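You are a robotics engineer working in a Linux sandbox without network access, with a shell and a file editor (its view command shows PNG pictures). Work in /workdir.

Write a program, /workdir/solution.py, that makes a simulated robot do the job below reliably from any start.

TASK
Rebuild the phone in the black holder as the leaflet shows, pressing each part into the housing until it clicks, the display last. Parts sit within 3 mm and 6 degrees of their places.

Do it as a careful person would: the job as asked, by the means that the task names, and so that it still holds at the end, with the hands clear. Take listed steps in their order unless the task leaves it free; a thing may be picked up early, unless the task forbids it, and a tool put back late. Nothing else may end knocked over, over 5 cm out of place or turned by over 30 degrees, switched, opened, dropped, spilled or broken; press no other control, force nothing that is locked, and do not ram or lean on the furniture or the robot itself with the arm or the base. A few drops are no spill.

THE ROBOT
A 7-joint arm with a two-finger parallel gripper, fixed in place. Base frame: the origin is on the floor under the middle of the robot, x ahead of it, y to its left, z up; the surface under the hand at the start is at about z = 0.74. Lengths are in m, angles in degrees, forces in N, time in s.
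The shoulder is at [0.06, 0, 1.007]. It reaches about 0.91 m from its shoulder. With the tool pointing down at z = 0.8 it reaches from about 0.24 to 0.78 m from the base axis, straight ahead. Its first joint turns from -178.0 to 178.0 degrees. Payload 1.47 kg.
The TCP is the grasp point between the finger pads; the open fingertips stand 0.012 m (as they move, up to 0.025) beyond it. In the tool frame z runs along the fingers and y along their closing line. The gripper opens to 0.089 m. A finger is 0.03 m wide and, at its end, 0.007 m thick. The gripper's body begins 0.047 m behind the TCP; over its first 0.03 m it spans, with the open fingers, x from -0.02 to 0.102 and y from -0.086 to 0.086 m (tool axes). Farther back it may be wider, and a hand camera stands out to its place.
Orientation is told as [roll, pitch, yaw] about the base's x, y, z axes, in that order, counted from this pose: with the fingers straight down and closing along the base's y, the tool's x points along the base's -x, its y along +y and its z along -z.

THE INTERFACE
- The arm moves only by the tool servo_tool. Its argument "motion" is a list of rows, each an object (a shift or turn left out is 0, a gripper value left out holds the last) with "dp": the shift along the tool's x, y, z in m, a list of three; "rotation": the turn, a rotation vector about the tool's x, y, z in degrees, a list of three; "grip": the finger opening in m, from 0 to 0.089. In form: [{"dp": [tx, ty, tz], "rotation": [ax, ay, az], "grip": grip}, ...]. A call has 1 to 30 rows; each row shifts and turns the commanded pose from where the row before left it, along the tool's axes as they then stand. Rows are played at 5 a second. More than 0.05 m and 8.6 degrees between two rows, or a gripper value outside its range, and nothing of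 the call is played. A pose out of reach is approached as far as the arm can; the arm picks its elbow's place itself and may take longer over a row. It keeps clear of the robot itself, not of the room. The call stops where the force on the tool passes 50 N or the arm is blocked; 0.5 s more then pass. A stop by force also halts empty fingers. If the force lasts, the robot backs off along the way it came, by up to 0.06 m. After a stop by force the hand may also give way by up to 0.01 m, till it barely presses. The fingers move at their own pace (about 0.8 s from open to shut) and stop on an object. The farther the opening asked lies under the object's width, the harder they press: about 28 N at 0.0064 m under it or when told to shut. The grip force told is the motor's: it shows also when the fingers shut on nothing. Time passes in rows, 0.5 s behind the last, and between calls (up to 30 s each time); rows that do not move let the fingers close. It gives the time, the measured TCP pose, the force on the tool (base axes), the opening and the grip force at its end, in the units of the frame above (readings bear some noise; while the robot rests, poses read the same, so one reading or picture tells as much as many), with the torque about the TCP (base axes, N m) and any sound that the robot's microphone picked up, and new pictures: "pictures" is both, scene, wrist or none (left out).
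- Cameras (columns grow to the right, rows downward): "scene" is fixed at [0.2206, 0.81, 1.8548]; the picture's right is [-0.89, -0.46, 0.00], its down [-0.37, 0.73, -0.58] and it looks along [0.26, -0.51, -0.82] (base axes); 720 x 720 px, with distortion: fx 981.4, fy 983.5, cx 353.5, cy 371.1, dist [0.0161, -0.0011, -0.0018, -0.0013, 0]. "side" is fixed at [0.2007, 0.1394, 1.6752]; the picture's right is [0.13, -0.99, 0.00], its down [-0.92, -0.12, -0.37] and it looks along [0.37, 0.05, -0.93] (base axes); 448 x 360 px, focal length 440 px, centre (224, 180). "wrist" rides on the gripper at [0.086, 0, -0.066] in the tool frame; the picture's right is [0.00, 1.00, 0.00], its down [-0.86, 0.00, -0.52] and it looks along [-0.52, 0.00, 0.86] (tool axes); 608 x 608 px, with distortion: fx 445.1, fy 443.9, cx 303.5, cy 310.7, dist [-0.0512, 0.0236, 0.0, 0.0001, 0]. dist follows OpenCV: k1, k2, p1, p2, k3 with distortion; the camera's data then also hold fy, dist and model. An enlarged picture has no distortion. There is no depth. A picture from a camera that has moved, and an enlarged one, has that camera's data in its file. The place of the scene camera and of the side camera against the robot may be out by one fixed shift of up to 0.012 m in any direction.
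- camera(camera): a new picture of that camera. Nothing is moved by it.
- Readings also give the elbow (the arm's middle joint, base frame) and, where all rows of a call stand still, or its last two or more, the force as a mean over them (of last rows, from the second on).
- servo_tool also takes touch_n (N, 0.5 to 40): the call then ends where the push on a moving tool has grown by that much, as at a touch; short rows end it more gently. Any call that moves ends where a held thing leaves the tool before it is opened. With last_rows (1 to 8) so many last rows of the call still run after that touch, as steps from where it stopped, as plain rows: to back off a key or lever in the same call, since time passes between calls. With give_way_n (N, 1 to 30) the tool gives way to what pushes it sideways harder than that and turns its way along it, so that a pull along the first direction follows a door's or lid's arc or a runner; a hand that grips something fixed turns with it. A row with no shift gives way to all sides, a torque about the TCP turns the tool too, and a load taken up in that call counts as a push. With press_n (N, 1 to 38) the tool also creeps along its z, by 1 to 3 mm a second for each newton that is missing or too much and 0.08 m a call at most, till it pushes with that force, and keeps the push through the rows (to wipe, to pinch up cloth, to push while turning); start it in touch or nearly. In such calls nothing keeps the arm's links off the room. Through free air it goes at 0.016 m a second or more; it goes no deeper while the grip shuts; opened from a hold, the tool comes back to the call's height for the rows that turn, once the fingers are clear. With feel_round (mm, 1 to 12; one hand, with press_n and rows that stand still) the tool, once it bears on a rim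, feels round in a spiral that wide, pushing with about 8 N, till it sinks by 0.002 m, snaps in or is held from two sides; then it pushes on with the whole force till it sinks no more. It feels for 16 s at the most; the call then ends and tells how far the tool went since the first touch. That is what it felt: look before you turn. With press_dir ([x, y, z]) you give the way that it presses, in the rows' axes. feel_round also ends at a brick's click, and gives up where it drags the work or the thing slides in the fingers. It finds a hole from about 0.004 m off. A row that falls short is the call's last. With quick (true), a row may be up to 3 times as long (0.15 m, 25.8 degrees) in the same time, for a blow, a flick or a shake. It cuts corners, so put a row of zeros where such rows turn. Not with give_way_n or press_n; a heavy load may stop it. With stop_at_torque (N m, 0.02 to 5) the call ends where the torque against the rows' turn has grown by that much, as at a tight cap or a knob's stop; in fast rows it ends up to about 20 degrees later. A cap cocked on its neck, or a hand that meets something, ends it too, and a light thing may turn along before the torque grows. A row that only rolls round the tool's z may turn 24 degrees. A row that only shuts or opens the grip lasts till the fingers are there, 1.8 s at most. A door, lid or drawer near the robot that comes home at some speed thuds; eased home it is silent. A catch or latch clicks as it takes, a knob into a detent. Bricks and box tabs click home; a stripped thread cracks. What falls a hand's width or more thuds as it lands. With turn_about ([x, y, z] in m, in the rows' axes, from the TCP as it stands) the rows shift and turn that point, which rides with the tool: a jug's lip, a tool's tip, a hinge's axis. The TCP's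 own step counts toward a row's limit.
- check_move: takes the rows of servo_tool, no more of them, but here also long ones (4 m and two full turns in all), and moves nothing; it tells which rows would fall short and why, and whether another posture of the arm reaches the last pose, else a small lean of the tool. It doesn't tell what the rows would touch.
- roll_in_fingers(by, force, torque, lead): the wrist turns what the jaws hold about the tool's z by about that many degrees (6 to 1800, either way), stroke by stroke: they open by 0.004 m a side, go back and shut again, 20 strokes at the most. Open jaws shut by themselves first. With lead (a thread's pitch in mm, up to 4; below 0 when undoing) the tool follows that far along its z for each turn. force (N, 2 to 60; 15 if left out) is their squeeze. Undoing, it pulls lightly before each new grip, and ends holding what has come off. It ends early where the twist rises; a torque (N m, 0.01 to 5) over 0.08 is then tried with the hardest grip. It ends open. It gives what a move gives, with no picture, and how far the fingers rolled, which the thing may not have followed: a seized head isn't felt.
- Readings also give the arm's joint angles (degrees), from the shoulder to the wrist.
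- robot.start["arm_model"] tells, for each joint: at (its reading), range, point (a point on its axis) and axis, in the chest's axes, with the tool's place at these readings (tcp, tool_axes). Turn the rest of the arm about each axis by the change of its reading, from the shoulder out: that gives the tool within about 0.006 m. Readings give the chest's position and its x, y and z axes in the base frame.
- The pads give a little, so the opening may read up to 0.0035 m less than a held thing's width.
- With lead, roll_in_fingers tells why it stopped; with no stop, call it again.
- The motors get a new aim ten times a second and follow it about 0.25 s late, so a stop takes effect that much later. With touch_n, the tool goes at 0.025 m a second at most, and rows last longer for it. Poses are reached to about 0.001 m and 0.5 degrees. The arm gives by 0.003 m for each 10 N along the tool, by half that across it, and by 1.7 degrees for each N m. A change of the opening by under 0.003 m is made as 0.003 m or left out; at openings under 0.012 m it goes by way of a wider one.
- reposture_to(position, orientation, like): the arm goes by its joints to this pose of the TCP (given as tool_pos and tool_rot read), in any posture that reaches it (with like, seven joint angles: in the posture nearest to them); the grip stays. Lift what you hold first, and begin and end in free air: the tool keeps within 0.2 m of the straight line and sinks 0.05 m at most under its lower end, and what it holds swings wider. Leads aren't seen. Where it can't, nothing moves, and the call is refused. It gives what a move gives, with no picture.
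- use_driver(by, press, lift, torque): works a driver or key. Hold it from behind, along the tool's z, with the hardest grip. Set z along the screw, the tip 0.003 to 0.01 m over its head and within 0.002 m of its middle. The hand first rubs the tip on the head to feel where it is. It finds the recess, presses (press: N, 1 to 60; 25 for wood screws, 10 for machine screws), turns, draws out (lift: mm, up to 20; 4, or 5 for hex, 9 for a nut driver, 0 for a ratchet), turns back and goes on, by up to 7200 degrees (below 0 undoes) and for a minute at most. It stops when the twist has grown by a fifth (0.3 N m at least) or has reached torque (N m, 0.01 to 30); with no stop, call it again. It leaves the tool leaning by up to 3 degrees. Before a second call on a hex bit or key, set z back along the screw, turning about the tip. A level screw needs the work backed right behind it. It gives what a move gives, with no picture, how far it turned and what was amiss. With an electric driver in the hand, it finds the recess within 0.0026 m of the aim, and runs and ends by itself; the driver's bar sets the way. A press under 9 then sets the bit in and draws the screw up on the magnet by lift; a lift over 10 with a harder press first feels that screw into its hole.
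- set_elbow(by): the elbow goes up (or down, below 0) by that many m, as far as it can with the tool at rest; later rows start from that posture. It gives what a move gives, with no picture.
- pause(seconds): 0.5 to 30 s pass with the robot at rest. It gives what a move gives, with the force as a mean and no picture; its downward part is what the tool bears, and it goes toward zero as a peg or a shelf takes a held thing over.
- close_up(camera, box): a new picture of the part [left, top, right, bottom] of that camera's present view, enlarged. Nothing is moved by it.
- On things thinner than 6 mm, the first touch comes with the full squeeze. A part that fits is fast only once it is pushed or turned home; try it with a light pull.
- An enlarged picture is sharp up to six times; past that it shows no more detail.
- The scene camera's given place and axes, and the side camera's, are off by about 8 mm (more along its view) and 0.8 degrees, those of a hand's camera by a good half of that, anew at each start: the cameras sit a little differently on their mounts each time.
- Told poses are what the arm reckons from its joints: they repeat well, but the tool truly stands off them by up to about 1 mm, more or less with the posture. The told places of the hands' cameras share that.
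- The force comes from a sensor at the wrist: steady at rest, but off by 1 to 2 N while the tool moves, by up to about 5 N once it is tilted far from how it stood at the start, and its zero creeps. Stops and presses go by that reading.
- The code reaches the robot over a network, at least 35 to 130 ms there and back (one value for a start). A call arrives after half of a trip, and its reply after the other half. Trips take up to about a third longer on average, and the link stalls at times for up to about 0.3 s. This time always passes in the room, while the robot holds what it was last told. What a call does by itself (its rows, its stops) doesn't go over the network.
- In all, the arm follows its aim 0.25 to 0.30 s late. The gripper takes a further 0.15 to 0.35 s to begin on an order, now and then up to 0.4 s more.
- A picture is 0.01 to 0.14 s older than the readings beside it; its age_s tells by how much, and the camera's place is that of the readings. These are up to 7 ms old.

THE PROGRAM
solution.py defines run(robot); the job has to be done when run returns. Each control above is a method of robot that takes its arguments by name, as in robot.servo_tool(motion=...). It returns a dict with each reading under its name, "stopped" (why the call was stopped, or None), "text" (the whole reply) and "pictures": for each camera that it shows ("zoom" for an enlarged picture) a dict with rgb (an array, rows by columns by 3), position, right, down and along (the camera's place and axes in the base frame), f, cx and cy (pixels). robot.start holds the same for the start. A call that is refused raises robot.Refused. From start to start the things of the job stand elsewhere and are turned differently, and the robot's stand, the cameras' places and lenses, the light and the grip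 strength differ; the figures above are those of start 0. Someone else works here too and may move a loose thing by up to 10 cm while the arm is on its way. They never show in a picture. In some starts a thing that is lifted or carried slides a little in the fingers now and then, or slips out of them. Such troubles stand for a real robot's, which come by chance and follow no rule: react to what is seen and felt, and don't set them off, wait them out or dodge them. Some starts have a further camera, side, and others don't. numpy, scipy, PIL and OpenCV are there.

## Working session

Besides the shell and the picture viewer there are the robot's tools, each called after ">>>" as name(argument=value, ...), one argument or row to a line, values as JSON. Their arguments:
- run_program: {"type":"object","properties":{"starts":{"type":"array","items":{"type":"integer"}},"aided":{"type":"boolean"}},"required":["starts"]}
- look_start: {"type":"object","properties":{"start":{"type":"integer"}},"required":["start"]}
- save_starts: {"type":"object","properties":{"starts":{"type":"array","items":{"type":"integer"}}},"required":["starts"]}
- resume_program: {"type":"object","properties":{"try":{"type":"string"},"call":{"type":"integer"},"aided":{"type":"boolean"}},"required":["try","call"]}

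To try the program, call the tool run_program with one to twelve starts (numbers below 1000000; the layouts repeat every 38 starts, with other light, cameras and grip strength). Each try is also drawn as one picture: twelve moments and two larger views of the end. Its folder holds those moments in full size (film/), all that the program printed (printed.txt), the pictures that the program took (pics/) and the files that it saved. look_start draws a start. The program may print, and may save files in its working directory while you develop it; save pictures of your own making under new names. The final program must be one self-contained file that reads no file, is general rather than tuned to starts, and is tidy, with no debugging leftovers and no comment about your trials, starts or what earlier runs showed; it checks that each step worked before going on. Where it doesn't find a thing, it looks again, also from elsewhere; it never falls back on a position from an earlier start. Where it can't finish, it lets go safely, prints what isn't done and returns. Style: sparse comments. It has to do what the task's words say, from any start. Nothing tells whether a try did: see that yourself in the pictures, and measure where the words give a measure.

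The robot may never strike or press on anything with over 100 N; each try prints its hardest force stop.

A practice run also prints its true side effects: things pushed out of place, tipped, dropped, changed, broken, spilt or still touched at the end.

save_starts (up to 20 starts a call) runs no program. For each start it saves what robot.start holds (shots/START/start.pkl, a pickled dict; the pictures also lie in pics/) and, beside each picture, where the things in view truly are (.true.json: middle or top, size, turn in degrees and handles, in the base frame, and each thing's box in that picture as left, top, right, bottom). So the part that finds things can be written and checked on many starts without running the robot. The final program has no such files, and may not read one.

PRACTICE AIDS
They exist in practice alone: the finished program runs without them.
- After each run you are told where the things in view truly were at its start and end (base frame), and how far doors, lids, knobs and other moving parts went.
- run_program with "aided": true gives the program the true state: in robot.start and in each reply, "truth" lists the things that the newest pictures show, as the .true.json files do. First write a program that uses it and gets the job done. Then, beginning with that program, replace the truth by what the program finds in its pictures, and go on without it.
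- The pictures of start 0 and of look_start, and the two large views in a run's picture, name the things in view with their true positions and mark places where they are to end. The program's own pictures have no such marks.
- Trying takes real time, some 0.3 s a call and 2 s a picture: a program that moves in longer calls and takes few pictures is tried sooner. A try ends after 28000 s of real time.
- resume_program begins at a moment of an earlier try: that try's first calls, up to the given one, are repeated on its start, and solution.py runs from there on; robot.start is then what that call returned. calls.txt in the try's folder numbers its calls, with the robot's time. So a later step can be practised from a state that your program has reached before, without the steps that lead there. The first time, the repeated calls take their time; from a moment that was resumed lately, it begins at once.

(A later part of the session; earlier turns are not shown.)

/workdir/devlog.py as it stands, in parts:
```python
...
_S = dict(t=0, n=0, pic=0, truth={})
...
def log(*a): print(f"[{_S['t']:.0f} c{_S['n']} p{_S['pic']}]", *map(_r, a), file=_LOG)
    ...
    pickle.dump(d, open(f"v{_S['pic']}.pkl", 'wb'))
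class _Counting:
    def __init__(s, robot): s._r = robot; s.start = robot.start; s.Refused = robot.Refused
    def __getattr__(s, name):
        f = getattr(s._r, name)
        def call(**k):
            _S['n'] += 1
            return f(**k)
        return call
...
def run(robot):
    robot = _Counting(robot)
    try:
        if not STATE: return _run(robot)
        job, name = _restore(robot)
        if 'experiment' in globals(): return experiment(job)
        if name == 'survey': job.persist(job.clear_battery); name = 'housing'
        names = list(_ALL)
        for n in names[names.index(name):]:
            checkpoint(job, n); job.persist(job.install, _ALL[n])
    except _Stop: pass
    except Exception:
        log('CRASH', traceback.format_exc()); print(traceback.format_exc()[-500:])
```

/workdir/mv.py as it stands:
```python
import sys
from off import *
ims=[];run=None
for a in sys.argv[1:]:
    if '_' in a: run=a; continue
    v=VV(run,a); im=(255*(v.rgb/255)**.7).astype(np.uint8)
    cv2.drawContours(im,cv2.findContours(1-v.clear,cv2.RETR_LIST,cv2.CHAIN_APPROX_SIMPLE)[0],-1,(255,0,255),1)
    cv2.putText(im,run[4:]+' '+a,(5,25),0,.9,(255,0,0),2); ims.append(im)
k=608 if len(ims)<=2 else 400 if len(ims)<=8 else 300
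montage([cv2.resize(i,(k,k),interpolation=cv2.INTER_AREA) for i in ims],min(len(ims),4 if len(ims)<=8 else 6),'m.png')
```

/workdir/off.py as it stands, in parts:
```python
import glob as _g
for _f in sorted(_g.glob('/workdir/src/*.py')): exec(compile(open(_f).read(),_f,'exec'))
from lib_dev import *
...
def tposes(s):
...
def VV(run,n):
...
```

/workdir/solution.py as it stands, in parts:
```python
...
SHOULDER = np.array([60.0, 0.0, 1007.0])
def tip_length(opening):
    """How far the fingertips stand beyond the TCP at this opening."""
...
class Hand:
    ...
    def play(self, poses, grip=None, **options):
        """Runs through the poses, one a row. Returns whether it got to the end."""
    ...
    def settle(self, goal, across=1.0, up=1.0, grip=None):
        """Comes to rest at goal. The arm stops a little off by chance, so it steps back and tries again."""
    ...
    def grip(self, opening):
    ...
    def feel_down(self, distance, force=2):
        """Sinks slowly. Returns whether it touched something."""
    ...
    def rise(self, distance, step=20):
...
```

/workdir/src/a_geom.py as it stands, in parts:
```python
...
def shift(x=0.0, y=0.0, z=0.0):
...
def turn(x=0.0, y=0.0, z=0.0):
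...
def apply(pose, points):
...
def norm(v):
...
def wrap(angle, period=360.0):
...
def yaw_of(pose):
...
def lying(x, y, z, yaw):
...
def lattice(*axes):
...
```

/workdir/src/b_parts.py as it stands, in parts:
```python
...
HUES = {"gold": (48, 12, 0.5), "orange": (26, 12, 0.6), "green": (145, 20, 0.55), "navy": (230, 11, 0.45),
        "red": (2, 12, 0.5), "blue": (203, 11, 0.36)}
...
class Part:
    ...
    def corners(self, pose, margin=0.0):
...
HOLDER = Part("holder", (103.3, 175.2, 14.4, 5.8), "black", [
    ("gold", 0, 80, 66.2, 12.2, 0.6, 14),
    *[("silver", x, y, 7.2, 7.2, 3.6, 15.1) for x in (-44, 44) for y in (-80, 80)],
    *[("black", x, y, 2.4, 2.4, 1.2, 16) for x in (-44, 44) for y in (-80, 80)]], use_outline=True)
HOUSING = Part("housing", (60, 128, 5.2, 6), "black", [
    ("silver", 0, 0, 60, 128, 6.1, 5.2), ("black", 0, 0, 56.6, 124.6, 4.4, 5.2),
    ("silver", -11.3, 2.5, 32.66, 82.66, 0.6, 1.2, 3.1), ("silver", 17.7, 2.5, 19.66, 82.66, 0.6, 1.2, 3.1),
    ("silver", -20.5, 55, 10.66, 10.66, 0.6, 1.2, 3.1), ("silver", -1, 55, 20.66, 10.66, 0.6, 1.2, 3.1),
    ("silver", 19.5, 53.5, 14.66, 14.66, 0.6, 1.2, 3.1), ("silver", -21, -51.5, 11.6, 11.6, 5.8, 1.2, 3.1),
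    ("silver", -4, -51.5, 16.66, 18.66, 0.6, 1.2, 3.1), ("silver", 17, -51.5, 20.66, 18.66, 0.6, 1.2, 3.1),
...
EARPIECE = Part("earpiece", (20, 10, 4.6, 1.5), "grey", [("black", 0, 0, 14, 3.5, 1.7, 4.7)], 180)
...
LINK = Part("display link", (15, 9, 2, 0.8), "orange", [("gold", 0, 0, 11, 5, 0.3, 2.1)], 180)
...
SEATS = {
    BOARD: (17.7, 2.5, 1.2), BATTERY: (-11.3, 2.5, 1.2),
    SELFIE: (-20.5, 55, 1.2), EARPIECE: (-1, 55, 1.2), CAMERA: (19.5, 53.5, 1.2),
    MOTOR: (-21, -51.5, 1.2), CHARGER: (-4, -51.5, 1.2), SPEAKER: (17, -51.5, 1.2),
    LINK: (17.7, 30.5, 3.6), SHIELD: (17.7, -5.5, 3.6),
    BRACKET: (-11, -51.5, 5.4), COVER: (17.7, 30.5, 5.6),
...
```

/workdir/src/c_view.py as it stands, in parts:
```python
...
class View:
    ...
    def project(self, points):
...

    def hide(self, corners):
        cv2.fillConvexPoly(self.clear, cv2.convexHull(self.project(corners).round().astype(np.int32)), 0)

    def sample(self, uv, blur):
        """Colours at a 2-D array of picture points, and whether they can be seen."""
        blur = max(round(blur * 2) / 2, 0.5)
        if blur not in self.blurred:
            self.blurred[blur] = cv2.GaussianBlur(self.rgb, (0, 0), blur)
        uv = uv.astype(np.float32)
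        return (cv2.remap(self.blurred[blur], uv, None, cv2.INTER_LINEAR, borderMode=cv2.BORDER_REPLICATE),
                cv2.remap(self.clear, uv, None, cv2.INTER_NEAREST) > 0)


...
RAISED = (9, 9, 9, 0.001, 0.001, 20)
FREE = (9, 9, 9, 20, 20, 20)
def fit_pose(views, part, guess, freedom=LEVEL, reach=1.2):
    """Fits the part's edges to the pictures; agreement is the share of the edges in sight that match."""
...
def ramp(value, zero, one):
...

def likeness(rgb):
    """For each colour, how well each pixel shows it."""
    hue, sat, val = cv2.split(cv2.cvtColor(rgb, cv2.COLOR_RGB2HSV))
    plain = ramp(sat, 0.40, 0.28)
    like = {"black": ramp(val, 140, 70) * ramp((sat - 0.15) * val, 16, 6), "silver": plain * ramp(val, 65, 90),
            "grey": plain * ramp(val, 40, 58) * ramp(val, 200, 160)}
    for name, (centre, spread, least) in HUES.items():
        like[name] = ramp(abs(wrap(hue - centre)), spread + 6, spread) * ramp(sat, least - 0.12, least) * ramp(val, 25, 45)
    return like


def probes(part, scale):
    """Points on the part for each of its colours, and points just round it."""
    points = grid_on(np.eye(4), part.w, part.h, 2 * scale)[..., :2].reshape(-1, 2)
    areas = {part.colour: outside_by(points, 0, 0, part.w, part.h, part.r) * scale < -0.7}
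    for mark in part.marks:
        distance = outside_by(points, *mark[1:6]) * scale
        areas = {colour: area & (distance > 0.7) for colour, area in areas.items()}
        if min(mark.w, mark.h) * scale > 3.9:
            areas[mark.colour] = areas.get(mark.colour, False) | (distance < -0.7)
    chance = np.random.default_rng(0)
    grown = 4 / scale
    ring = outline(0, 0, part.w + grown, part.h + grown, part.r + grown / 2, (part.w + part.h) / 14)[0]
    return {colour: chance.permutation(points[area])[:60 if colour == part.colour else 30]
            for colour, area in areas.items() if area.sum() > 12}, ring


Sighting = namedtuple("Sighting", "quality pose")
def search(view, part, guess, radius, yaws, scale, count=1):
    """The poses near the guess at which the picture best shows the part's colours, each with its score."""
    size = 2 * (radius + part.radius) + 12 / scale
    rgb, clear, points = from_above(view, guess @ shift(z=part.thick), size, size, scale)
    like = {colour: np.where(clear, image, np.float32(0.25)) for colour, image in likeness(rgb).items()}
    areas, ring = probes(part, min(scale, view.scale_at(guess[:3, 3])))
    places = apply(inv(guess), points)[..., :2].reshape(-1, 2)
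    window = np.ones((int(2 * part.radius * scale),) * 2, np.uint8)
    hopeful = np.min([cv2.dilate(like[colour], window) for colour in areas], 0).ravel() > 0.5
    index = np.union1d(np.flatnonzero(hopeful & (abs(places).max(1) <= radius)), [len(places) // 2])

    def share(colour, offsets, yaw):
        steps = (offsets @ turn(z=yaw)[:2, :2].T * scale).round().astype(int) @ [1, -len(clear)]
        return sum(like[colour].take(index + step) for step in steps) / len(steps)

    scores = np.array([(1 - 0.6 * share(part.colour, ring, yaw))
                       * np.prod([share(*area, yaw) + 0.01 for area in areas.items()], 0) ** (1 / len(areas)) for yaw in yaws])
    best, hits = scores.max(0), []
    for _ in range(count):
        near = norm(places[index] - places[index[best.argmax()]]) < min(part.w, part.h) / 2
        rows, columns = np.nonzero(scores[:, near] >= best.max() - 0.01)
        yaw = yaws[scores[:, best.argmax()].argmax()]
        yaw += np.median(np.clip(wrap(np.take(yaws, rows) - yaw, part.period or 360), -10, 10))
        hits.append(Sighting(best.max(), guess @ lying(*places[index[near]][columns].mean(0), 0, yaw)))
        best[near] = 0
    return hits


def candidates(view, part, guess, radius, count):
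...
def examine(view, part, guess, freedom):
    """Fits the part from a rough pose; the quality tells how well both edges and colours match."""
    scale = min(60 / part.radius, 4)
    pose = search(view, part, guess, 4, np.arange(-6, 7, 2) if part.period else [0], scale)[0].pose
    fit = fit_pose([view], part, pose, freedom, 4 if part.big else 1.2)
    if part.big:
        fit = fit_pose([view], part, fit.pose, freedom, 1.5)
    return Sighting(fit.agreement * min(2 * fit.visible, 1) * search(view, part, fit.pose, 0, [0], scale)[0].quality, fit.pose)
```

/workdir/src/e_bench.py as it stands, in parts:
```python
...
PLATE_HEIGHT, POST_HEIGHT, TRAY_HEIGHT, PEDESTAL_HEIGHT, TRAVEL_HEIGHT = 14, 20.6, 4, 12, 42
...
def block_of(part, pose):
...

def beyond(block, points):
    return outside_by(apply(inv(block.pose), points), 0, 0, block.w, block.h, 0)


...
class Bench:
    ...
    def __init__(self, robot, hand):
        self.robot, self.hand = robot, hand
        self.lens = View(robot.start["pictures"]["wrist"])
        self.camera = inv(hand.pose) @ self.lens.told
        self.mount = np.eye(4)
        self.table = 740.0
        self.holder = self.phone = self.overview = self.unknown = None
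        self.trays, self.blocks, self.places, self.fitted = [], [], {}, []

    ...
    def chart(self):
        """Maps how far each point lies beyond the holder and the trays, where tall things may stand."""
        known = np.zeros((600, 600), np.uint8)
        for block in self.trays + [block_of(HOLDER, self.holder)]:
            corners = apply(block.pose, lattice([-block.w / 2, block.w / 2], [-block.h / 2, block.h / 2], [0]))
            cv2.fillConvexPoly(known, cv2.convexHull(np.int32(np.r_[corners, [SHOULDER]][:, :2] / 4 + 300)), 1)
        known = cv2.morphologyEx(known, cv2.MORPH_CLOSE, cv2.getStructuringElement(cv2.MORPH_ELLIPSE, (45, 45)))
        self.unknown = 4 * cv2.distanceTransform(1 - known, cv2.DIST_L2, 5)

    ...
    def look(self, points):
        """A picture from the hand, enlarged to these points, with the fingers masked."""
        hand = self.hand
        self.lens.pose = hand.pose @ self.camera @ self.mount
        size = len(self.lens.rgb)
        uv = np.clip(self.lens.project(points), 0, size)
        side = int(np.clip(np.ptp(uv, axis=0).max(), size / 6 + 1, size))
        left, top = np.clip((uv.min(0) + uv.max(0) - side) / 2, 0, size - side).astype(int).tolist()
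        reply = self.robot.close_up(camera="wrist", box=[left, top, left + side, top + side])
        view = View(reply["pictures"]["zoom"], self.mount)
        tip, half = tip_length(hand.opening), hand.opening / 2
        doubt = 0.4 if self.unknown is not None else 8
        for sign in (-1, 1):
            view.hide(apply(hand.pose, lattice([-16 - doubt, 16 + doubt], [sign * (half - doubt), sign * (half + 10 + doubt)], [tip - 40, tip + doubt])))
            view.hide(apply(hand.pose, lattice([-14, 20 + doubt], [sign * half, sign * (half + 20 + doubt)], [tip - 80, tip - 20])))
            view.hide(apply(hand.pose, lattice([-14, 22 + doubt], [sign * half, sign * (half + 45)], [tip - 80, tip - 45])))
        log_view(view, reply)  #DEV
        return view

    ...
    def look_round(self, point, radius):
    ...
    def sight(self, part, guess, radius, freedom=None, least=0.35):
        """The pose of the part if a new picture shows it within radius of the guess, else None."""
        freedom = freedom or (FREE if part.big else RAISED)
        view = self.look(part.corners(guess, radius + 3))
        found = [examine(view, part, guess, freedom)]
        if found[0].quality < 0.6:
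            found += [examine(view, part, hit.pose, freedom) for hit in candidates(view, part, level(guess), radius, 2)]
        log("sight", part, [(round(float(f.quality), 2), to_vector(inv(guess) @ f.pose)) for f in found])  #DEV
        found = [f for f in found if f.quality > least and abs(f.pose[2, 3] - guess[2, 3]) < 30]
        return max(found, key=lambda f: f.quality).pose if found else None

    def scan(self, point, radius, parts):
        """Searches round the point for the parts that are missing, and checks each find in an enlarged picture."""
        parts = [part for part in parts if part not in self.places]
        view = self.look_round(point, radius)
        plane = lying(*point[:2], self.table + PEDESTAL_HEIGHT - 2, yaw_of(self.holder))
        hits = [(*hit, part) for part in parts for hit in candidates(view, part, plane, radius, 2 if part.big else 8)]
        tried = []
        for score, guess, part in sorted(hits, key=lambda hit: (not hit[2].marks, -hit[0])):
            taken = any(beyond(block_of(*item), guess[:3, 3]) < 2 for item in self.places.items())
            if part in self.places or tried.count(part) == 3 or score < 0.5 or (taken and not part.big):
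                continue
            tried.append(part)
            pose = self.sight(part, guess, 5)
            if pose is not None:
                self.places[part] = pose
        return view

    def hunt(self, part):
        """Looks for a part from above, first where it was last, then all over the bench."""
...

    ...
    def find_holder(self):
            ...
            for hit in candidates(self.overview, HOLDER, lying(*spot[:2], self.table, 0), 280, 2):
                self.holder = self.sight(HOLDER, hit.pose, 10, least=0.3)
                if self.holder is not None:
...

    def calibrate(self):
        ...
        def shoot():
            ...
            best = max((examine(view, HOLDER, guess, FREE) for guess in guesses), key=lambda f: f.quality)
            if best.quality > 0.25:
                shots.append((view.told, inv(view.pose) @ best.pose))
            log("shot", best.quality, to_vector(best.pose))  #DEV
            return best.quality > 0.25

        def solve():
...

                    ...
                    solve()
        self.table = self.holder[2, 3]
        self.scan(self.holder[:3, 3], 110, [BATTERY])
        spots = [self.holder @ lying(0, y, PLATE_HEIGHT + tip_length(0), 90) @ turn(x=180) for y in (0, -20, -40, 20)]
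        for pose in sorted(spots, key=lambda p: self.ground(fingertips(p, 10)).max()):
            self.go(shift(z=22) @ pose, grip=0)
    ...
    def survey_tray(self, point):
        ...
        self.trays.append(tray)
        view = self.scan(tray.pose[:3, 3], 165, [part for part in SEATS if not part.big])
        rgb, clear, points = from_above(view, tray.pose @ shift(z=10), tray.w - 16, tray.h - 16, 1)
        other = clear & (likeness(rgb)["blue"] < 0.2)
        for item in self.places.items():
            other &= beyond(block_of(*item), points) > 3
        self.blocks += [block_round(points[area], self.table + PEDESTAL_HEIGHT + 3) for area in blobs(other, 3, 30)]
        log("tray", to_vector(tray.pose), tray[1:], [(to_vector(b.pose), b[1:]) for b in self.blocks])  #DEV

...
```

```bash
cd /workdir && python mv.py 017_start2 4 14 30 39 017_start17 14 39 40 9; grep sight runs/017_start17/log.txt | cut -c1-80 | head -32
```

```text
[7 c5 p2] sight holder [[0.91, [-0.31, -1.37, 6.91, -0.57, -0.14, -0.23]]]
[23 c16 p7] sight battery [[0.08, [3.86, 1.88, -1.88, 0.17, 2.59, -4.95]], [0.09
[42 c28 p10] sight battery [[0.83, [1.38, -0.35, 0.2, -0.95, -24.19, -4.77]]]
[42 c29 p11] sight main board [[0.96, [0.18, 0.03, 2.64, -0.07, 1.21, 0.47]]]
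[42 c30 p12] sight housing [[0.82, [-0.26, 0.54, 2.62, -0.14, -0.21, 0.41]]]
[42 c32 p14] sight shield can [[0.06, [4.15, -0.35, 2.04, -0.0, -0.0, 3.73]], [0
[42 c33 p15] sight shield can [[0.04, [2.3, -1.05, -1.88, -0.0, -0.0, 1.99]], [0
[42 c34 p16] sight shield can [[0.08, [1.76, 0.65, 1.7, 0.0, 0.0, -0.38]], [0.09
[42 c35 p17] sight earpiece [[0.06, [-0.11, 0.26, -0.0, 0.0, -0.0, 0.01]], [0.06
[42 c36 p18] sight earpiece [[0.06, [2.96, -0.32, 0.05, 0.0, 0.0, 0.07]], [0.05,
[42 c37 p19] sight earpiece [[0.0, [-0.42, -0.33, 0.0, 0.0, 0.0, 2.0]], [0.06, [
[42 c38 p20] sight selfie camera [[0.14, [-0.63, 0.57, 0.55, 0.0, -0.0, 1.78]], 
[54 c42 p22] sight display [[0.89, [0.26, 1.38, -0.88, -1.12, -0.17, 0.55]]]
[54 c44 p24] sight charging module [[0.82, [0.1, -0.18, -0.63, 0.0, -0.0, 1.41]]
[54 c45 p25] sight earpiece [[1.0, [-0.21, -0.09, 1.08, -0.0, -0.0, -1.85]]]
[54 c46 p26] sight main camera [[1.01, [-0.11, -0.39, 1.22, -0.0, -0.0, -1.65]]]
[54 c47 p27] sight vibration motor [[0.95, [-0.1, 0.11, 2.07, -0.0, -0.0, -0.0]]
[54 c48 p28] sight loudspeaker [[0.95, [0.56, 0.08, 2.75, -0.0, 0.0, -2.55]]]
[54 c49 p29] sight link cover [[0.01, [0.42, -0.38, -0.8, 0.0, 0.0, 0.79]]]
[54 c50 p30] sight motor bracket [[0.01, [-0.15, -0.09, 0.05, 0.0, -0.0, -0.11]]
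[54 c51 p31] sight motor bracket [[0.01, [-0.69, -0.94, -0.02, 0.0, 0.0, -1.11]]
[54 c52 p32] sight shield can [[0.01, [0.52, 0.23, -0.13, 0.0, -0.0, 3.9]], [0.0
[54 c53 p33] sight motor bracket [[0.0, [-0.21, 0.4, 0.12, -0.0, -0.0, 0.47]]]
[54 c54 p34] sight shield can [[0.0, [0.0, 0.0, 0.0, 0.0, 0.0, 0.0]], [0.0, [0.5
[54 c55 p35] sight link cover [[0.0, [0.46, 0.39, 0.3, -0.0, 0.0, 0.36]]]
[54 c56 p36] sight shield can [[0.0, [0.62, 0.13, 0.07, -0.0, 0.0, 2.21]], [0.0,
[54 c57 p37] sight link cover [[0.0, [0.0, 0.0, 0.0, 0.0, 0.0, 0.0]]]
[54 c58 p38] sight selfie camera [[0.82, [-0.72, -0.22, 4.51, 0.0, 0.0, -2.65]]]
[66 c61 p39] sight battery [[0.98, [-0.43, 0.06, 0.25, -0.1, 0.55, 0.07]]]
[68 c64 p40] sight battery [[0.9, [0.16, 0.09, -0.04, 0.14, -0.49, -0.02]]]
[78 c72 p41] sight battery [[0.92, [0.14, 0.53, -0.22, 0.03, 1.12, 0.08]]]
[103 c82 p42] sight housing [[0.77, [0.05, 0.02, -0.41, 0.19, 0.28, -0.05]]]
```

View /workdir/m.png

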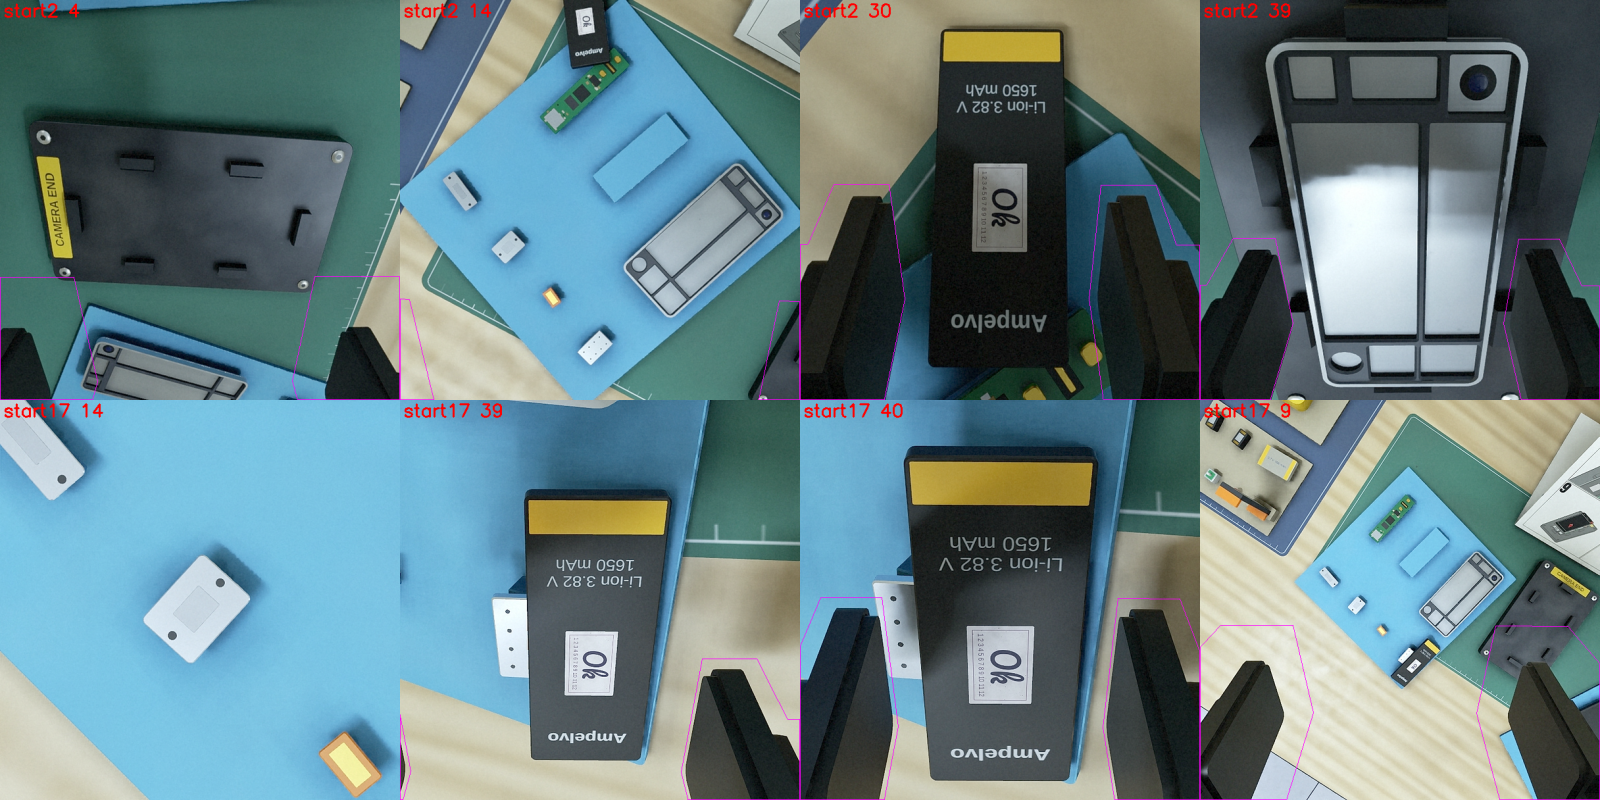

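```bash
cd /workdir && cat > ed.py <<'EOF'
import glob
def rep(a,b,count=1):
    hits=[f for f in sorted(glob.glob('/workdir/src/*.py'))+['/workdir/devlog.py'] if a in open(f).read()]
    assert len(hits)==1,(hits,a)
    p=open(hits[0]).read(); assert count==0 or p.count(a)==count,(p.count(a),a)
    open(hits[0],'w').write(p.replace(a,b))
def cut(a,b,new):
    hits=[f for f in sorted(glob.glob('/workdir/src/*.py')) if a in open(f).read()]
    assert len(hits)==1,(hits,a)
    p=open(hits[0]).read(); assert p.count(a)==1,a; i=p.index(a); j=p.index(b,i+1) if b else len(p)
    open(hits[0],'w').write(p[:i]+new+p[j:])
EOF
python - <<'EOF'
from ed import *
cut('def likeness(rgb):','def probes','''def likeness(rgb, scale=1.0):
    """For each colour, how well each pixel shows it. Glare makes black grey and bright colours pale."""
    hue, sat, val = cv2.split(cv2.cvtColor(rgb, cv2.COLOR_RGB2HSV))
    plain = ramp(sat + 0.15 * ramp(abs(hue - 40), 25, 15), 0.40, 0.28)
    around = cv2.morphologyEx(val, cv2.MORPH_CLOSE, np.ones((2 * int(4.5 * scale) + 1,) * 2, np.uint8))
    like = {"black": np.maximum(ramp(val, 140, 70), ramp(val / (around + 1), 0.8, 0.6)) * ramp((sat - 0.2) * val, 14, 5),
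            "silver": plain * ramp(val, 60, 85), "grey": plain * ramp(val, 35, 55) * ramp(val, 220, 170)}
    sat = sat * (1 + 0.6 * ramp(val, 180, 255))
    for name, (centre, spread, least) in HUES.items():
        like[name] = ramp(abs(wrap(hue - centre)), spread + 6, spread) * ramp(sat, least - 0.14, least) * ramp(val, 25, 45)
    return like


''')
rep('likeness(rgb).items()','likeness(rgb, scale).items()')
rep('if min(mark.w, mark.h) * scale > 3.9:','if min(mark.w, mark.h) * scale > 4.5:')
cut('    fit = fit_pose([view], part, pose, freedom, 4 if part.big else 1.2)',None,'''    starts = [pose] + [fit_pose([view], part, pose, first, 4).pose for first in (RAISED, freedom) if part.big]
    fit = max((fit_pose([view], part, start, freedom) for start in starts + [guess]), key=lambda f: f.agreement * f.visible)
    colours = search(view, part, fit.pose, 0, [0], scale)[0].quality
    return Sighting(fit.agreement * min(2 * fit.visible, 1) * colours ** 0.5, fit.pose)

''')
rep('scale = min(60 / part.radius, 4)','scale = min(64 / part.radius, 4)')
rep('doubt = 0.4 if self.unknown is not None else 8','doubt = self.doubt')
rep('        self.table = 740.0\n','        self.table, self.doubt = 740.0, 4.0\n')
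rep('''        solve()
        self.table = self.holder[2, 3]

''','''        solve()
        self.table, self.doubt = self.holder[2, 3], 0.4

''')
rep('if best.quality > 0.25:','if best.quality > 0.6:'); rep('return best.quality > 0.25','return best.quality > 0.6')
rep('def scan(self, point, radius, parts):','def scan(self, point, radius, parts, within=None):')
rep('''        tried = []
''','''        hits = [hit for hit in hits if within is None or beyond(within, hit[1][:3, 3]) < -5]
        log_case("scan", [p.name for p in parts], plane, radius)  #DEV
        tried = []
''')
rep('[part for part in SEATS if not part.big])','[part for part in SEATS if not part.big], tray)')
rep('''        found = [examine(view, part, guess, freedom)]
''','''        log_case("sight", part.name, guess, radius, freedom)  #DEV
        found = [examine(view, part, guess, freedom)]
''')
rep('class _Counting:','''def log_case(*a): pickle.dump(a, open(f"c{_S['pic']}.pkl", 'wb'))
class _Counting:''')
rep('print(traceback.format_exc()[-500:])',"print('CRASH',traceback.format_exc()[-150:])")
EOF
cat > v6.py <<'EOF'
from off import *
for run,n in (('017_start2',14),('017_start2',22),('017_start17',13),('017_start17',23)):
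    v=VV(run,n); T=tposes(int(run[9:])); c=T[LINK if n<20 else EARPIECE]
    for p in SEATS:
        if p.big: continue
        H=candidates(v,p,shift(z=-2)@c,165,4)
        print(p.name[:8],[('T' if norm(h.pose[:2,3]-T[p][:2,3])<4 else '')+f'{h.quality:.2f}' for h in H],end=' ')
    print()
v=VV('017_start2',4); print(examine(v,HOLDER,lying(658.55,92.31,743.33,-89.86),FREE))
v=VV('017_start2',39); print(examine(v,HOUSING,lying(660,90,754.5,-89.86),FREE).quality)
EOF
python v6.py
```

```text
selfie c ['1.00', '0.79', '0.79', '0.76'] earpiece ['0.74', '0.70', '0.65', '0.65'] main cam [] vibratio [] charging [] loudspea ['0.71', '0.67', '0.67', '0.66'] display  ['T0.80', 'T0.56', 'T0.51'] shield c ['T1.01', '0.99', '0.85', '0.83'] motor br ['T1.01', 'T0.77', 'T0.77', '0.75'] link cov ['T1.01', '0.90', '0.83', '0.79'] 
selfie c ['0.71', '0.71', '0.70', '0.70'] earpiece ['T0.97', '0.75', '0.71', '0.70'] main cam ['T0.92'] vibratio ['T0.88'] charging ['T0.98', '0.52', '0.45', '0.44'] loudspea ['T0.95'] display  [] shield c ['0.66', '0.66', '0.65', '0.63'] motor br ['0.67', '0.65', '0.63', '0.62'] link cov ['0.68', '0.64', '0.61', '0.61'] 
selfie c ['1.01', '0.78', '0.78', '0.76'] earpiece ['0.76', '0.75', '0.68', '0.67'] main cam [] vibratio ['0.46', '0.44', '0.43'] charging [] loudspea ['0.76', '0.75', '0.73', '0.69'] display  ['T0.77', 'T0.50', 'T0.45'] shield c ['0.99', '0.82', '0.80', '0.79'] motor br ['T1.01', 'T0.85', '0.82', 'T0.79'] link cov ['T1.01', '0.79', '0.75', '0.75'] 
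selfie c ['0.70', 'T0.70', '0.69', '0.69'] earpiece ['T0.96', '0.88', '0.86', '0.81'] main cam ['T0.92'] vibratio ['T0.88'] charging ['T0.99', 'T0.62', 'T0.52', 'T0.43'] loudspea ['T0.96', '0.42', '0.42'] display  [] shield c ['0.76', '0.75', '0.68', '0.67'] motor br ['0.76', '0.74', '0.73', '0.72'] link cov ['0.77', '0.71', '0.70', '0.68'] 
Sighting(quality=np.float64(0.828162289133259), pose=array([[  0.  ,   1.  ,  -0.  , 662.52],
       [ -1.  ,   0.  ,  -0.  ,  89.95],
       [ -0.  ,   0.  ,   1.  , 743.93],
       [  0.  ,   0.  ,   0.  ,   1.  ]]))
0.5511057379177815
```

```bash
cd /workdir && python - <<'EOF'
from ed import *
rep('grown = 4 / scale','grown = 3 / scale + part.thick')
cut('    def hide(self, corners):','    def sample','''    def covered(self, corners):
        hull = cv2.convexHull(self.project(corners).round().astype(np.int32))
        return cv2.fillConvexPoly(np.zeros_like(self.clear), hull, 1)

    def hide(self, corners):
        self.clear &= 1 - self.covered(corners)

''')
cut('    def scan(self','    def hunt','''    def scan(self, point, radius, parts, within=None):
        """Searches round the point for the parts that are missing, and checks each find in an enlarged picture."""
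        view = self.look_round(point, radius)
        if within:
            view.clear &= view.covered(corners_of(within))
        if not parts[0].big:
            for part, pose in self.places.items():
                view.hide(part.corners(pose, 3))
        plane = lying(*point[:2], self.table + PEDESTAL_HEIGHT - 2, yaw_of(self.holder))
        log_case("scan", [p.name for p in parts], plane, radius)  #DEV
        for marked in (True, False):
            hits = [(*hit, part) for part in parts if bool(part.marks) == marked and part not in self.places
                    for hit in candidates(view, part, plane, radius, 2 if part.big else 3)]
            for score, guess, part in sorted(hits, key=lambda hit: -hit[0]):
                taken = not part.big and any(beyond(block_of(*item), guess[:3, 3]) < 4 for item in self.places.items())
                pose = None if part in self.places or score < 0.55 or taken else self.sight(part, guess, 5)
                if pose is not None:
                    self.places[part] = pose
                    view.hide(part.corners(pose, 3))
        return view

''')
rep('''        other = clear & (likeness(rgb)["blue"] < 0.2)
        for item in self.places.items():
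            other &= beyond(block_of(*item), points) > 3
''','''        other = clear & (likeness(rgb)["blue"] < 0.2)
''')
rep('''def beyond(block''','''def corners_of(block):
    return apply(block.pose, lattice([-block.w / 2, block.w / 2], [-block.h / 2, block.h / 2], [0]))


def beyond(block''')
rep('''            corners = apply(block.pose, lattice([-block.w / 2, block.w / 2], [-block.h / 2, block.h / 2], [0]))
            cv2.fillConvexPoly(known, cv2.convexHull(np.int32(np.r_[corners, [SHOULDER]]''','''            cv2.fillConvexPoly(known, cv2.convexHull(np.int32(np.r_[corners_of(block), [SHOULDER]]''')
rep('hit.pose, 10, least=0.3)','hit.pose, 10)')
EOF
python build.py
```

```text
(no output)
```

>>> run_program(
  starts=[3,16,19],
)

```text
start 3: the program ran to its end; ended at 802 s after 624 calls; force stops 0; side effects: none; picture: runs/018_start3/film.png
truly, at the start (base frame, m): phone housing middle [0.444, -0.525, 0.755], turned 161.0 degrees; main board middle [0.587, -0.585, 0.754], turned 161.0 degrees; flat battery middle [0.304, -0.666, 0.742], turned 89.0 degrees; main camera middle [0.007, -0.544, 0.754], turned 159.0 degrees; earpiece middle [0.039, -0.482, 0.754], turned 149.0 degrees; selfie camera middle [-0.042, -0.519, 0.754], turned 148.0 degrees; loudspeaker middle [0.149, -0.442, 0.754], turned 158.0 degrees; charging module middle [0.087, -0.41, 0.754], turned 147.0 degrees; vibration motor middle [-0.01, -0.457, 0.754], turned 153.0 degrees; shield can middle [0.48, -0.404, 0.753], turned 163.0 degrees; display link middle [0.531, -0.424, 0.753], turned 154.0 degrees; link cover middle [0.582, -0.444, 0.752], turned 162.0 degrees; motor bracket middle [0.638, -0.466, 0.752], turned 155.0 degrees; display panel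 middle [0.094, -0.555, 0.752], turned 151.0 degrees
truly, at the end (base frame, m): phone housing middle [0.29, -0.56, 0.757], turned 180.0 degrees; main board middle [0.273, -0.563, 0.758], turned 180.0 degrees; flat battery middle [0.302, -0.563, 0.758], turned 180.0 degrees; main camera middle [0.271, -0.614, 0.758], turned 179.0 degrees; earpiece middle [0.291, -0.615, 0.758], turned -180.0 degrees; loudspeaker middle [0.273, -0.509, 0.758], turned -180.0 degrees; charging module middle [0.294, -0.509, 0.758], turned -180.0 degrees; shield can middle [0.273, -0.555, 0.76], turned 180.0 degrees; display link middle [0.273, -0.591, 0.759], turned -180.0 degrees; link cover middle [0.273, -0.591, 0.761], turned -180.0 degrees; motor bracket middle [0.301, -0.509, 0.76], turned -180.0 degrees; display panel middle [0.291, -0.561, 0.763], turned 180.0 degrees; phone leaflet middle [0.304, -0.793, 0.873], turned 179.0 degrees; small parts board middle [0.059, -0.486, 0.746], turned 153.0 degrees; large parts board middle [0.53, -0.51, 0.746], turned 159.0 degrees
NO CLICK display
The phone is rebuilt.

start 16: the program ran to its end; ended at 148 s after 110 calls; force stops 0; side effects: none; picture: runs/018_start16/film.png
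truly, at the start (base frame, m): phone housing middle [0.6, 0.393, 0.755], turned -111.0 degrees; main board middle [0.665, 0.533, 0.754], turned -111.0 degrees; flat battery middle [0.418, 0.299, 0.742], turned -82.0 degrees; main camera middle [0.692, -0.004, 0.754], turned -85.0 degrees; earpiece middle [0.622, -0.003, 0.754], turned -95.0 degrees; selfie camera middle [0.691, -0.059, 0.754], turned -96.0 degrees; loudspeaker middle [0.538, 0.078, 0.754], turned -86.0 degrees; charging module middle [0.537, 0.008, 0.754], turned -97.0 degrees; vibration motor middle [0.621, -0.058, 0.754], turned -91.0 degrees; shield can middle [0.481, 0.432, 0.753], turned -109.0 degrees; display link middle [0.502, 0.483, 0.753], turned -118.0 degrees; link cover middle [0.524, 0.534, 0.752], turned -110.0 degrees; motor bracket middle [0.547, 0.589, 0.752], turned -117.0 degrees; display panel middle [0.663, 0.078, 0.752], turned -93.0 degrees; small parts board middle [0.617, 0.017, 0.746], turned -91.0 degrees
truly, at the end (base frame, m): phone housing middle [0.61, 0.24, 0.757], turned -90.0 degrees; main board middle [0.665, 0.533, 0.754], turned -111.0 degrees; flat battery middle [0.41, 0.22, 0.742], turned -90.0 degrees; main camera middle [0.692, -0.004, 0.754], turned -85.0 degrees; earpiece middle [0.622, -0.003, 0.754], turned -95.0 degrees; selfie camera middle [0.691, -0.059, 0.754], turned -96.0 degrees; loudspeaker middle [0.538, 0.078, 0.754], turned -86.0 degrees; charging module middle [0.537, 0.008, 0.754], turned -97.0 degrees; vibration motor middle [0.621, -0.058, 0.754], turned -91.0 degrees; shield can middle [0.481, 0.432, 0.753], turned -109.0 degrees; display link middle [0.502, 0.483, 0.753], turned -118.0 degrees; link cover middle [0.524, 0.534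, 0.752], turned -110.0 degrees; motor bracket middle [0.547, 0.589, 0.752], turned -117.0 degrees; display panel middle [0.663, 0.078, 0.752], turned -93.0 degrees; large parts board middle [0.588, 0.479, 0.746], turned -113.0 degrees; pouch cell middle [0.59, 0.702, 0.756], turned -86.0 degrees
Trying again: the hand did not get where it was going.
Trying again: the hand did not get where it was going.
Trying again: the hand did not get where it was going.
Trying again: the hand did not get where it was going.
Trying again: the hand did not get where it was going.
Trying again: the hand did not get where it was going.
Stopped: a step kept failing.

start 19: the program ran to its end; ended at 772 s after 596 calls; force stops 0; side effects: none; picture: runs/018_start19/film.png
truly, at the start (base frame, m): phone housing middle [0.684, 0.01, 0.755], turned -87.0 degrees; main board middle [0.686, 0.165, 0.754], turned -87.0 degrees; flat battery middle [0.433, -0.02, 0.742], turned -21.0 degrees; main camera middle [0.634, -0.323, 0.754], turned -80.0 degrees; earpiece middle [0.564, -0.328, 0.754], turned -90.0 degrees; selfie camera middle [0.638, -0.378, 0.754], turned -91.0 degrees; loudspeaker middle [0.474, -0.255, 0.754], turned -81.0 degrees; charging module middle [0.479, -0.324, 0.754], turned -92.0 degrees; vibration motor middle [0.568, -0.383, 0.754], turned -86.0 degrees; shield can middle [0.559, -0.003, 0.753], turned -85.0 degrees; display link middle [0.558, 0.052, 0.753], turned -94.0 degrees; link cover middle [0.557, 0.107, 0.752], turned -86.0 degrees; motor bracket middle [0.555, 0.167, 0.752], turned -93.0 degrees; display panel middle [0.598, -0.244, 0.752], turned -88.0 degrees; small parts board middle [0.558, -0.309, 0.746], turned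 -86.0 degrees
truly, at the end (base frame, m): phone housing middle [0.61, -0.11, 0.757], turned -90.0 degrees; main board middle [0.613, -0.128, 0.758], turned -90.0 degrees; flat battery middle [0.613, -0.099, 0.758], turned -90.0 degrees; main camera middle [0.664, -0.13, 0.758], turned -90.0 degrees; earpiece middle [0.665, -0.109, 0.758], turned -91.0 degrees; loudspeaker middle [0.559, -0.127, 0.758], turned -90.0 degrees; charging module middle [0.559, -0.106, 0.758], turned -90.0 degrees; shield can middle [0.605, -0.128, 0.76], turned -90.0 degrees; link cover middle [0.641, -0.128, 0.761], turned -91.0 degrees; motor bracket middle [0.559, -0.099, 0.76], turned -90.0 degrees; display panel middle [0.611, -0.11, 0.763], turned -90.0 degrees; large parts board middle [0.637, 0.084, 0.746], turned -89.0 degrees; small parts board middle [0.558, -0.309, 0.746], turned -86.0 degrees; phone leaflet middle [0.879, -0.11, 0.873], turned -90.0 degrees
NO CLICK display
The phone is rebuilt.
```

```bash
cd /workdir; cat > lg.py <<'EOF'
import sys,re
run=sys.argv[1]; pat=sys.argv[2] if len(sys.argv)>2 else '.'; sec=sys.argv[3] if len(sys.argv)>3 else None
cur='start'
for l in open(f'runs/{run}/log.txt'):
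    if '=====' in l: cur=l.split('===== ')[1].strip()
    if (sec is None or re.fullmatch(sec,cur)) and re.search(pat,l): print(re.sub(r'-?0\.0\b(?!\d)','0',l.rstrip()).replace(', ',' ')[:200])
EOF
python lg.py 018_start3 '==|touch|depth|put|felt|press'; python lg.py 018_start3 . display; tail -12 runs/018_start16/moves.txt | head -8;  python lg.py 018_start16 plan | head -4
```

```text
[55 c47 p27] ===== survey
[76 c57 p29] depth 3.97 [0.18 -0.15 0.13]
[104 c70 p30] ===== housing
[116 c80 p32] depth 3.4 [0.16 -0.03 0.28]
[130 c92 p36] put [-0.17 0.11 0.24 -0.02 -0.23 -0.1]
[132 c95 p37] ===== main board
[146 c102 p38] touch -1.01
[154 c109 p39] depth 4.21 [-0.74 0.39 -0.95]
[172 c124 p43] put [0.12 -0.02 7.03 -0.27 0.25 0.11]
[181 c130 p44] felt 1.77
[183 c131 p44] press 7 [1.16 -0.49 -1.37 0.1 0.2 0.01] [-0.54 1.77 6.2]
[185 c132 p44] press 13 [1.16 -0.59 -1.07 0.1 0.2 0.01] [-1.5 5.22 11.91]
[186 c133 p44] press 20 [0.96 -0.69 0.03 0.1 0.1 0.01] [-3.05 8.91 18.35]
[190 c137 p45] ===== battery
[203 c148 p47] depth 3.91 [0.27 -0.11 0.29]
[219 c162 p51] put [-0.19 0.48 3.34 -0.05 -0.28 -0.05]
[228 c168 p52] felt 0.78
[230 c169 p52] press 7 [0.31 -0.84 -0.58 0.1 0.4 -0.18] [-0.91 2.53 6.38]
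[231 c170 p52] press 13 [0.21 -0.94 -0.28 0.1 0.6 -0.18] [-1.61 4.88 11.63]
[233 c171 p52] press 20 [0.21 -0.74 0.52 0 0.2 -0.18] [-4.04 9.02 18.67]
[236 c175 p53] ===== selfie camera
[248 c182 p54] touch -1.09
[257 c190 p55] depth 2.66 [0.22 -0.16 0.28]
[286 c213 p60] put [-0.26 0.14 3.2 -0.3 0.2 0.08]
[295 c219 p61] felt 1.44
[296 c220 p61] press 7 [0.2 0.48 -1.04 -0.3 0.1 -0.1] [-0.96 2.5 5.77]
[298 c221 p61] press 13 [0.2 0.38 -0.64 -0.3 0.1 -0.1] [-2.67 6.26 11.7]
[300 c222 p61] press 20 [0.19 0.98 0.16 -0.6 0.2 -0.1] [-3.74 8.17 17.81]
[303 c226 p62] ===== earpiece
[313 c232 p63] touch 0.04
[322 c240 p64] depth 2.67 [0.22 -0.08 0.17]
[338 c253 p68] put [0.03 -0.24 2.64 0.2 0 -0.11]
[347 c259 p69] felt 0.67
[348 c260 p69] press 7 [-0.04 0.89 -0.27 -0.4 0.1 0.2] [-0.03 0.49 5.47]
[350 c261 p69] press 13 [-0.04 0.99 0.33 -0.4 0.3 0.1] [-1.46 3.81 11.64]
[354 c265 p70] ===== main camera
[363 c271 p71] touch 0.27
[374 c280 p72] depth 2.64 [0.24 -0.08 0.23]
[398 c300 p77] put [-0.44 0.56 3.49 -0.1 0.2 -0.15]
[406 c306 p78] felt 1.19
[407 c307 p78] press 7 [0.33 0.77 -0.69 -0.2 -0.1 0.15] [-0.92 1.75 5.85]
[409 c308 p78] press 13 [0.33 0.77 0.01 -0.3 -0.1 0.15] [-1.29 4.21 11.34]
[412 c312 p79] ===== vibration motor
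[423 c318 p80] touch -0.54
[433 c327 p81] depth 2.74 [0.2 0.05 0.48]
[448 c339 p85] put [0.22 0.79 1.91 0 0.1 -0.03]
[456 c345 p86] felt 0.58
[458 c346 p86] press 7 [0.7 1.15 0.02 0 0 0.03] [-0.74 1.68 6.04]
[459 c347 p86] press 13 [0.3 0.75 1.12 0.1 -0.1 0.03] [-2.09 4.04 11.58]
[463 c351 p87] ===== charging module
[472 c357 p88] touch 1.27
[482 c365 p89] depth 2.8 [0.26 0.04 0.51]
[499 c381 p94] put [-0.07 -0.04 3.47 0.1 0.1 -0.09]
[508 c387 p95] felt 0.96
[509 c388 p95] press 7 [0.14 0.49 -0.46 -0.2 0 0.19] [-0.94 2.14 6.33]
[511 c389 p95] press 13 [0.04 0.59 -0.06 -0.2 0 0.19] [-2.66 5.18 12.14]
[513 c390 p95] press 20 [0.14 0.19 0.94 -0.2 0.1 0.09] [-3.97 8.62 18.83]
[516 c394 p96] ===== loudspeaker
[526 c400 p97] touch -1.87
[538 c410 p98] depth 2.75 [0.52 -0.05 0.56]
[548 c421 p102] put [0.59 0.5 2.84 0 -0.2 -0.13]
[556 c427 p103] felt 1.16
[558 c428 p103] press 7 [0.18 0.38 -0.66 0 0.1 0.13] [-0.77 2.74 6.34]
[560 c429 p103] press 13 [-0.02 0.48 0.34 0 0.1 0.13] [-2.08 5.7 11.43]
[563 c433 p104] ===== display link
[572 c439 p105] touch -0.34
[582 c447 p106] depth 2.86 [0.14 -0.14 0.44]
[594 c458 p110] put [-0.53 0.12 3.3 0 -0.2 0.14]
[602 c464 p111] felt 1.15
[606 c468 p112] ===== shield can
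[617 c474 p113] touch -0.13
[626 c482 p114] depth 2.82 [0.22 0.1 0.38]
[639 c494 p118] put [-0.1 -0.2 2.27 -0.1 0 0.06]
[647 c500 p119] felt 1.52
[649 c501 p119] press 7 [1.1 -0.41 -0.92 0 0.3 -0.06] [0.06 1.9 6.2]
[651 c502 p119] press 13 [1.11 -0.11 0.08 0 0.3 -0.06] [-1.11 4.34 11.61]
[654 c506 p120] ===== motor bracket
[664 c512 p121] touch -0.1
[672 c519 p122] depth 4.37 [0.57 0.29 0.34]
[686 c531 p126] put [0.01 0.09 3.0 -0.29 0.2 0.32]
[695 c537 p127] felt 0.3
[698 c541 p128] ===== link cover
[708 c547 p129] touch 0.08
[720 c557 p130] depth 2.67 [0.2 -0.04 0.31]
[733 c568 p134] put [0.23 0.17 2.65 0 0 -0.15]
[741 c574 p135] felt 1.18
[745 c578 p136] ===== display
[759 c588 p138] depth 3.53 [0.21 0.06 0.28]
[784 c610 p144] put [0.08 -0.04 0.96 0.09 -0.26 -0.03]
[792 c616 p145] felt 1.18
[794 c617 p145] press 7 [0.56 0.1 -0.78 0.1 0 -0.05] [-1.04 3.01 6.66]
[795 c618 p145] press 13 [0.56 -0.1 -0.58 0.1 0 -0.05] [-2.19 6.13 12.15]
[797 c619 p145] press 20 [0.56 -0.1 -0.38 0.2 0.1 -0.05] [-2.85 9.25 18.62]
[798 c620 p145] press 28 [0.66 -0.2 -0.18 0.3 0.1 -0.15] [-4.26 13.64 27.02]
[745 c578 p136] ===== display
[745 c578 p136] plan display [0.06 [90 0 0 1 10]]
[752 c582 p137] sight display [[0.8 [-0.07 0.04 0.87 1.32 0.52 -0.04]]]
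[754 c585 p138] sight display [[0.81 [0.11 -0.11 -0.25 -0.21 -0.09 -0.01]]]
[759 c588 p138] depth 3.53 [0.21 0.06 0.28]
[764 c592 p139] sight display [[0.76 [-0.13 0.05 0.33 -0.07 0.53 -0.05]]]
[769 c596 p140] sight display [[0.63 [-0.06 -0.28 -0.77 -0.22 -0.28 0.37]]]
[769 c596 p140] over [0.01 -0.09 7.37 -0.09 -0.05 0.35]
[772 c599 p141] sight display [[0.6 [0.22 -0.07 0.15 0.01 0.02 -0.01]] [0.44 [-1.36 -0.11 0 -0.09 1.21 -1.8]]]
[772 c599 p141] over [0.49 -0.12 6.02 0.02 0.07 -0.16]
[776 c603 p142] sight display [[0.64 [-0.2 -0.06 0.08 0.01 -0.01 -0.07]]]
[776 c603 p142] over [-0.38 -0.24 6.0 0.14 0.26 -0.13]
[780 c607 p143] sight display [[0.61 [0.07 0.41 -0.02 0.07 0.02 0.09]]]
[780 c607 p143] over [0.34 0.43 5.98 0.1 -0.12 -0.04]
[781 c609 p144] sight display [[0.63 [0.14 -0.18 -0.02 -0.01 -0.14 0.01]]]
[781 c609 p144] over [-0.12 -0.24 5.96 0.09 -0.26 -0.03]
[784 c610 p144] put [0.08 -0.04 0.96 0.09 -0.26 -0.03]
[786 c613 p145] sight display [[0.51 [-0.3 -0.33 -0.55 -0.22 -0.33 -0.08]] [0.12 [4.1 -3.1 2.7 0.86 2.13 -30.48]]]
[792 c616 p145] felt 1.18
[794 c617 p145] press 7 [0.56 0.1 -0.78 0.1 0 -0.05] [-1.04 3.01 6.66]
[795 c618 p145] press 13 [0.56 -0.1 -0.58 0.1 0 -0.05] [-2.19 6.13 12.15]
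[797 c619 p145] press 20 [0.56 -0.1 -0.38 0.2 0.1 -0.05] [-2.85 9.25 18.62]
[798 c620 p145] press 28 [0.66 -0.2 -0.18 0.3 0.1 -0.15] [-4.26 13.64 27.02]
[802 c624 p146] sight display [[0.5 [-0.61 -0.56 0.74 -0.27 -0.72 -0.06]] [0.07 [-1.27 -2.15 -0.13 -0.71 -1.39 142.01]]]
[136.8 c99] [636.  533.5 831.8] tip 803.75 tw -64 F [ 2.3 -1.5 -0.4] g 49.1 0.1 [ 58  81 -28  22 -13  67  81]  
[137.7 c100] [636.1 533.4 831.6] tip 803.59 tw -64 F [ 2.5 -1.7 -0.5] g 49.1 0.0 [ 58  81 -28  22 -13  67  81]  
[138.7 c101] [636.3 533.  846. ] tip 817.99 tw -64 F [ 2.3 -1.6 -0.4] g 49.1 0.1 [ 58  79 -27  24 -14  67  81]  
[139.8 c102] [635.  535.5 835.5] tip 807.29 tw -65 F [ 2.9 -1.5 -0.7] g 49.1 0.0 [ 60  80 -34  26  -7  65  81]  
[140.8 c103] [635.5 535.1 835.6] tip 807.39 tw -65 F [ 2.5 -1.6 -0.6] g 49.1 0.1 [ 60  80 -34  26  -7  65  81]  
[141.8 c104] [635.6 534.9 849.9] tip 821.69 tw -64 F [ 2.4 -1.4 -0.5] g 49.1 0.0 [ 60  79 -34  25  -7  66  80]  
[143.0 c105] [634.8 534.7 839.5] tip 811.33 tw -65 F [ 2.5 -1.6 -0.3] g 49.1 0.0 [ 59  82 -34  21  -7  68  80]  
[144.0 c106] [634.7 535.  839.9] tip 811.73 tw -65 F [ 2.4 -1.5 -0.6] g 49.1 0.0 [ 60  80 -35  24  -6  66  81]  
[56 c46 p26] plan battery [0.06 [90 0 0 1 10]]
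[92 c66 p29] plan housing [0.11 [90 0 0 1 10]]
[126 c92 p36] plan main board [151.03 [90 -27.0 42 1 10]]
[132 c95 p36] plan main board [151.03 [90 -27.0 42 1 10]]
```

```bash
cd /workdir && cat > x1.py <<'EOF'
def experiment(job):
    h,b=job.hand,job.bench; h.aim=h.pose.copy()
    def tr(*ns):
        for t in b.robot.camera(camera='wrist')['truth']:
            if t['name'] in ns: print({k:v for k,v in t.items() if k not in('box','size')})
    tr('display panel','link cover','shield can','motor bracket','phone housing')
    for (x,y,f,N) in [(0,0,90,38),(0,45,90,25),(0,-45,90,25),(0,45,90,38),(0,-45,90,38)]:
        tool=b.phone@lying(x,y,5.2+4.6+tip_length(0),f)@turn(x=180)
        h.settle(shift(z=9)@tool,grip=0); h.grip(0); h.feel_down(12); z=h.pose[2,3]-tool[2,3]
        h.play([h.aim]*12,press_n=N); print(x,y,round(z,2),round(h.pose[2,3]-tool[2,3],2),h.force,h.clicks)
        h.rise(25); h.aim=h.pose.copy()
    h.rise(40); tr('display panel')
EOF
python build.py state=018_start3:display exp=x1.py; tail -3 runs/018_start3/calls.txt
```

```text
resume call 578
622 800.6 s servo_tool
623 801.8 s servo_tool
624 801.9 s close_up
```

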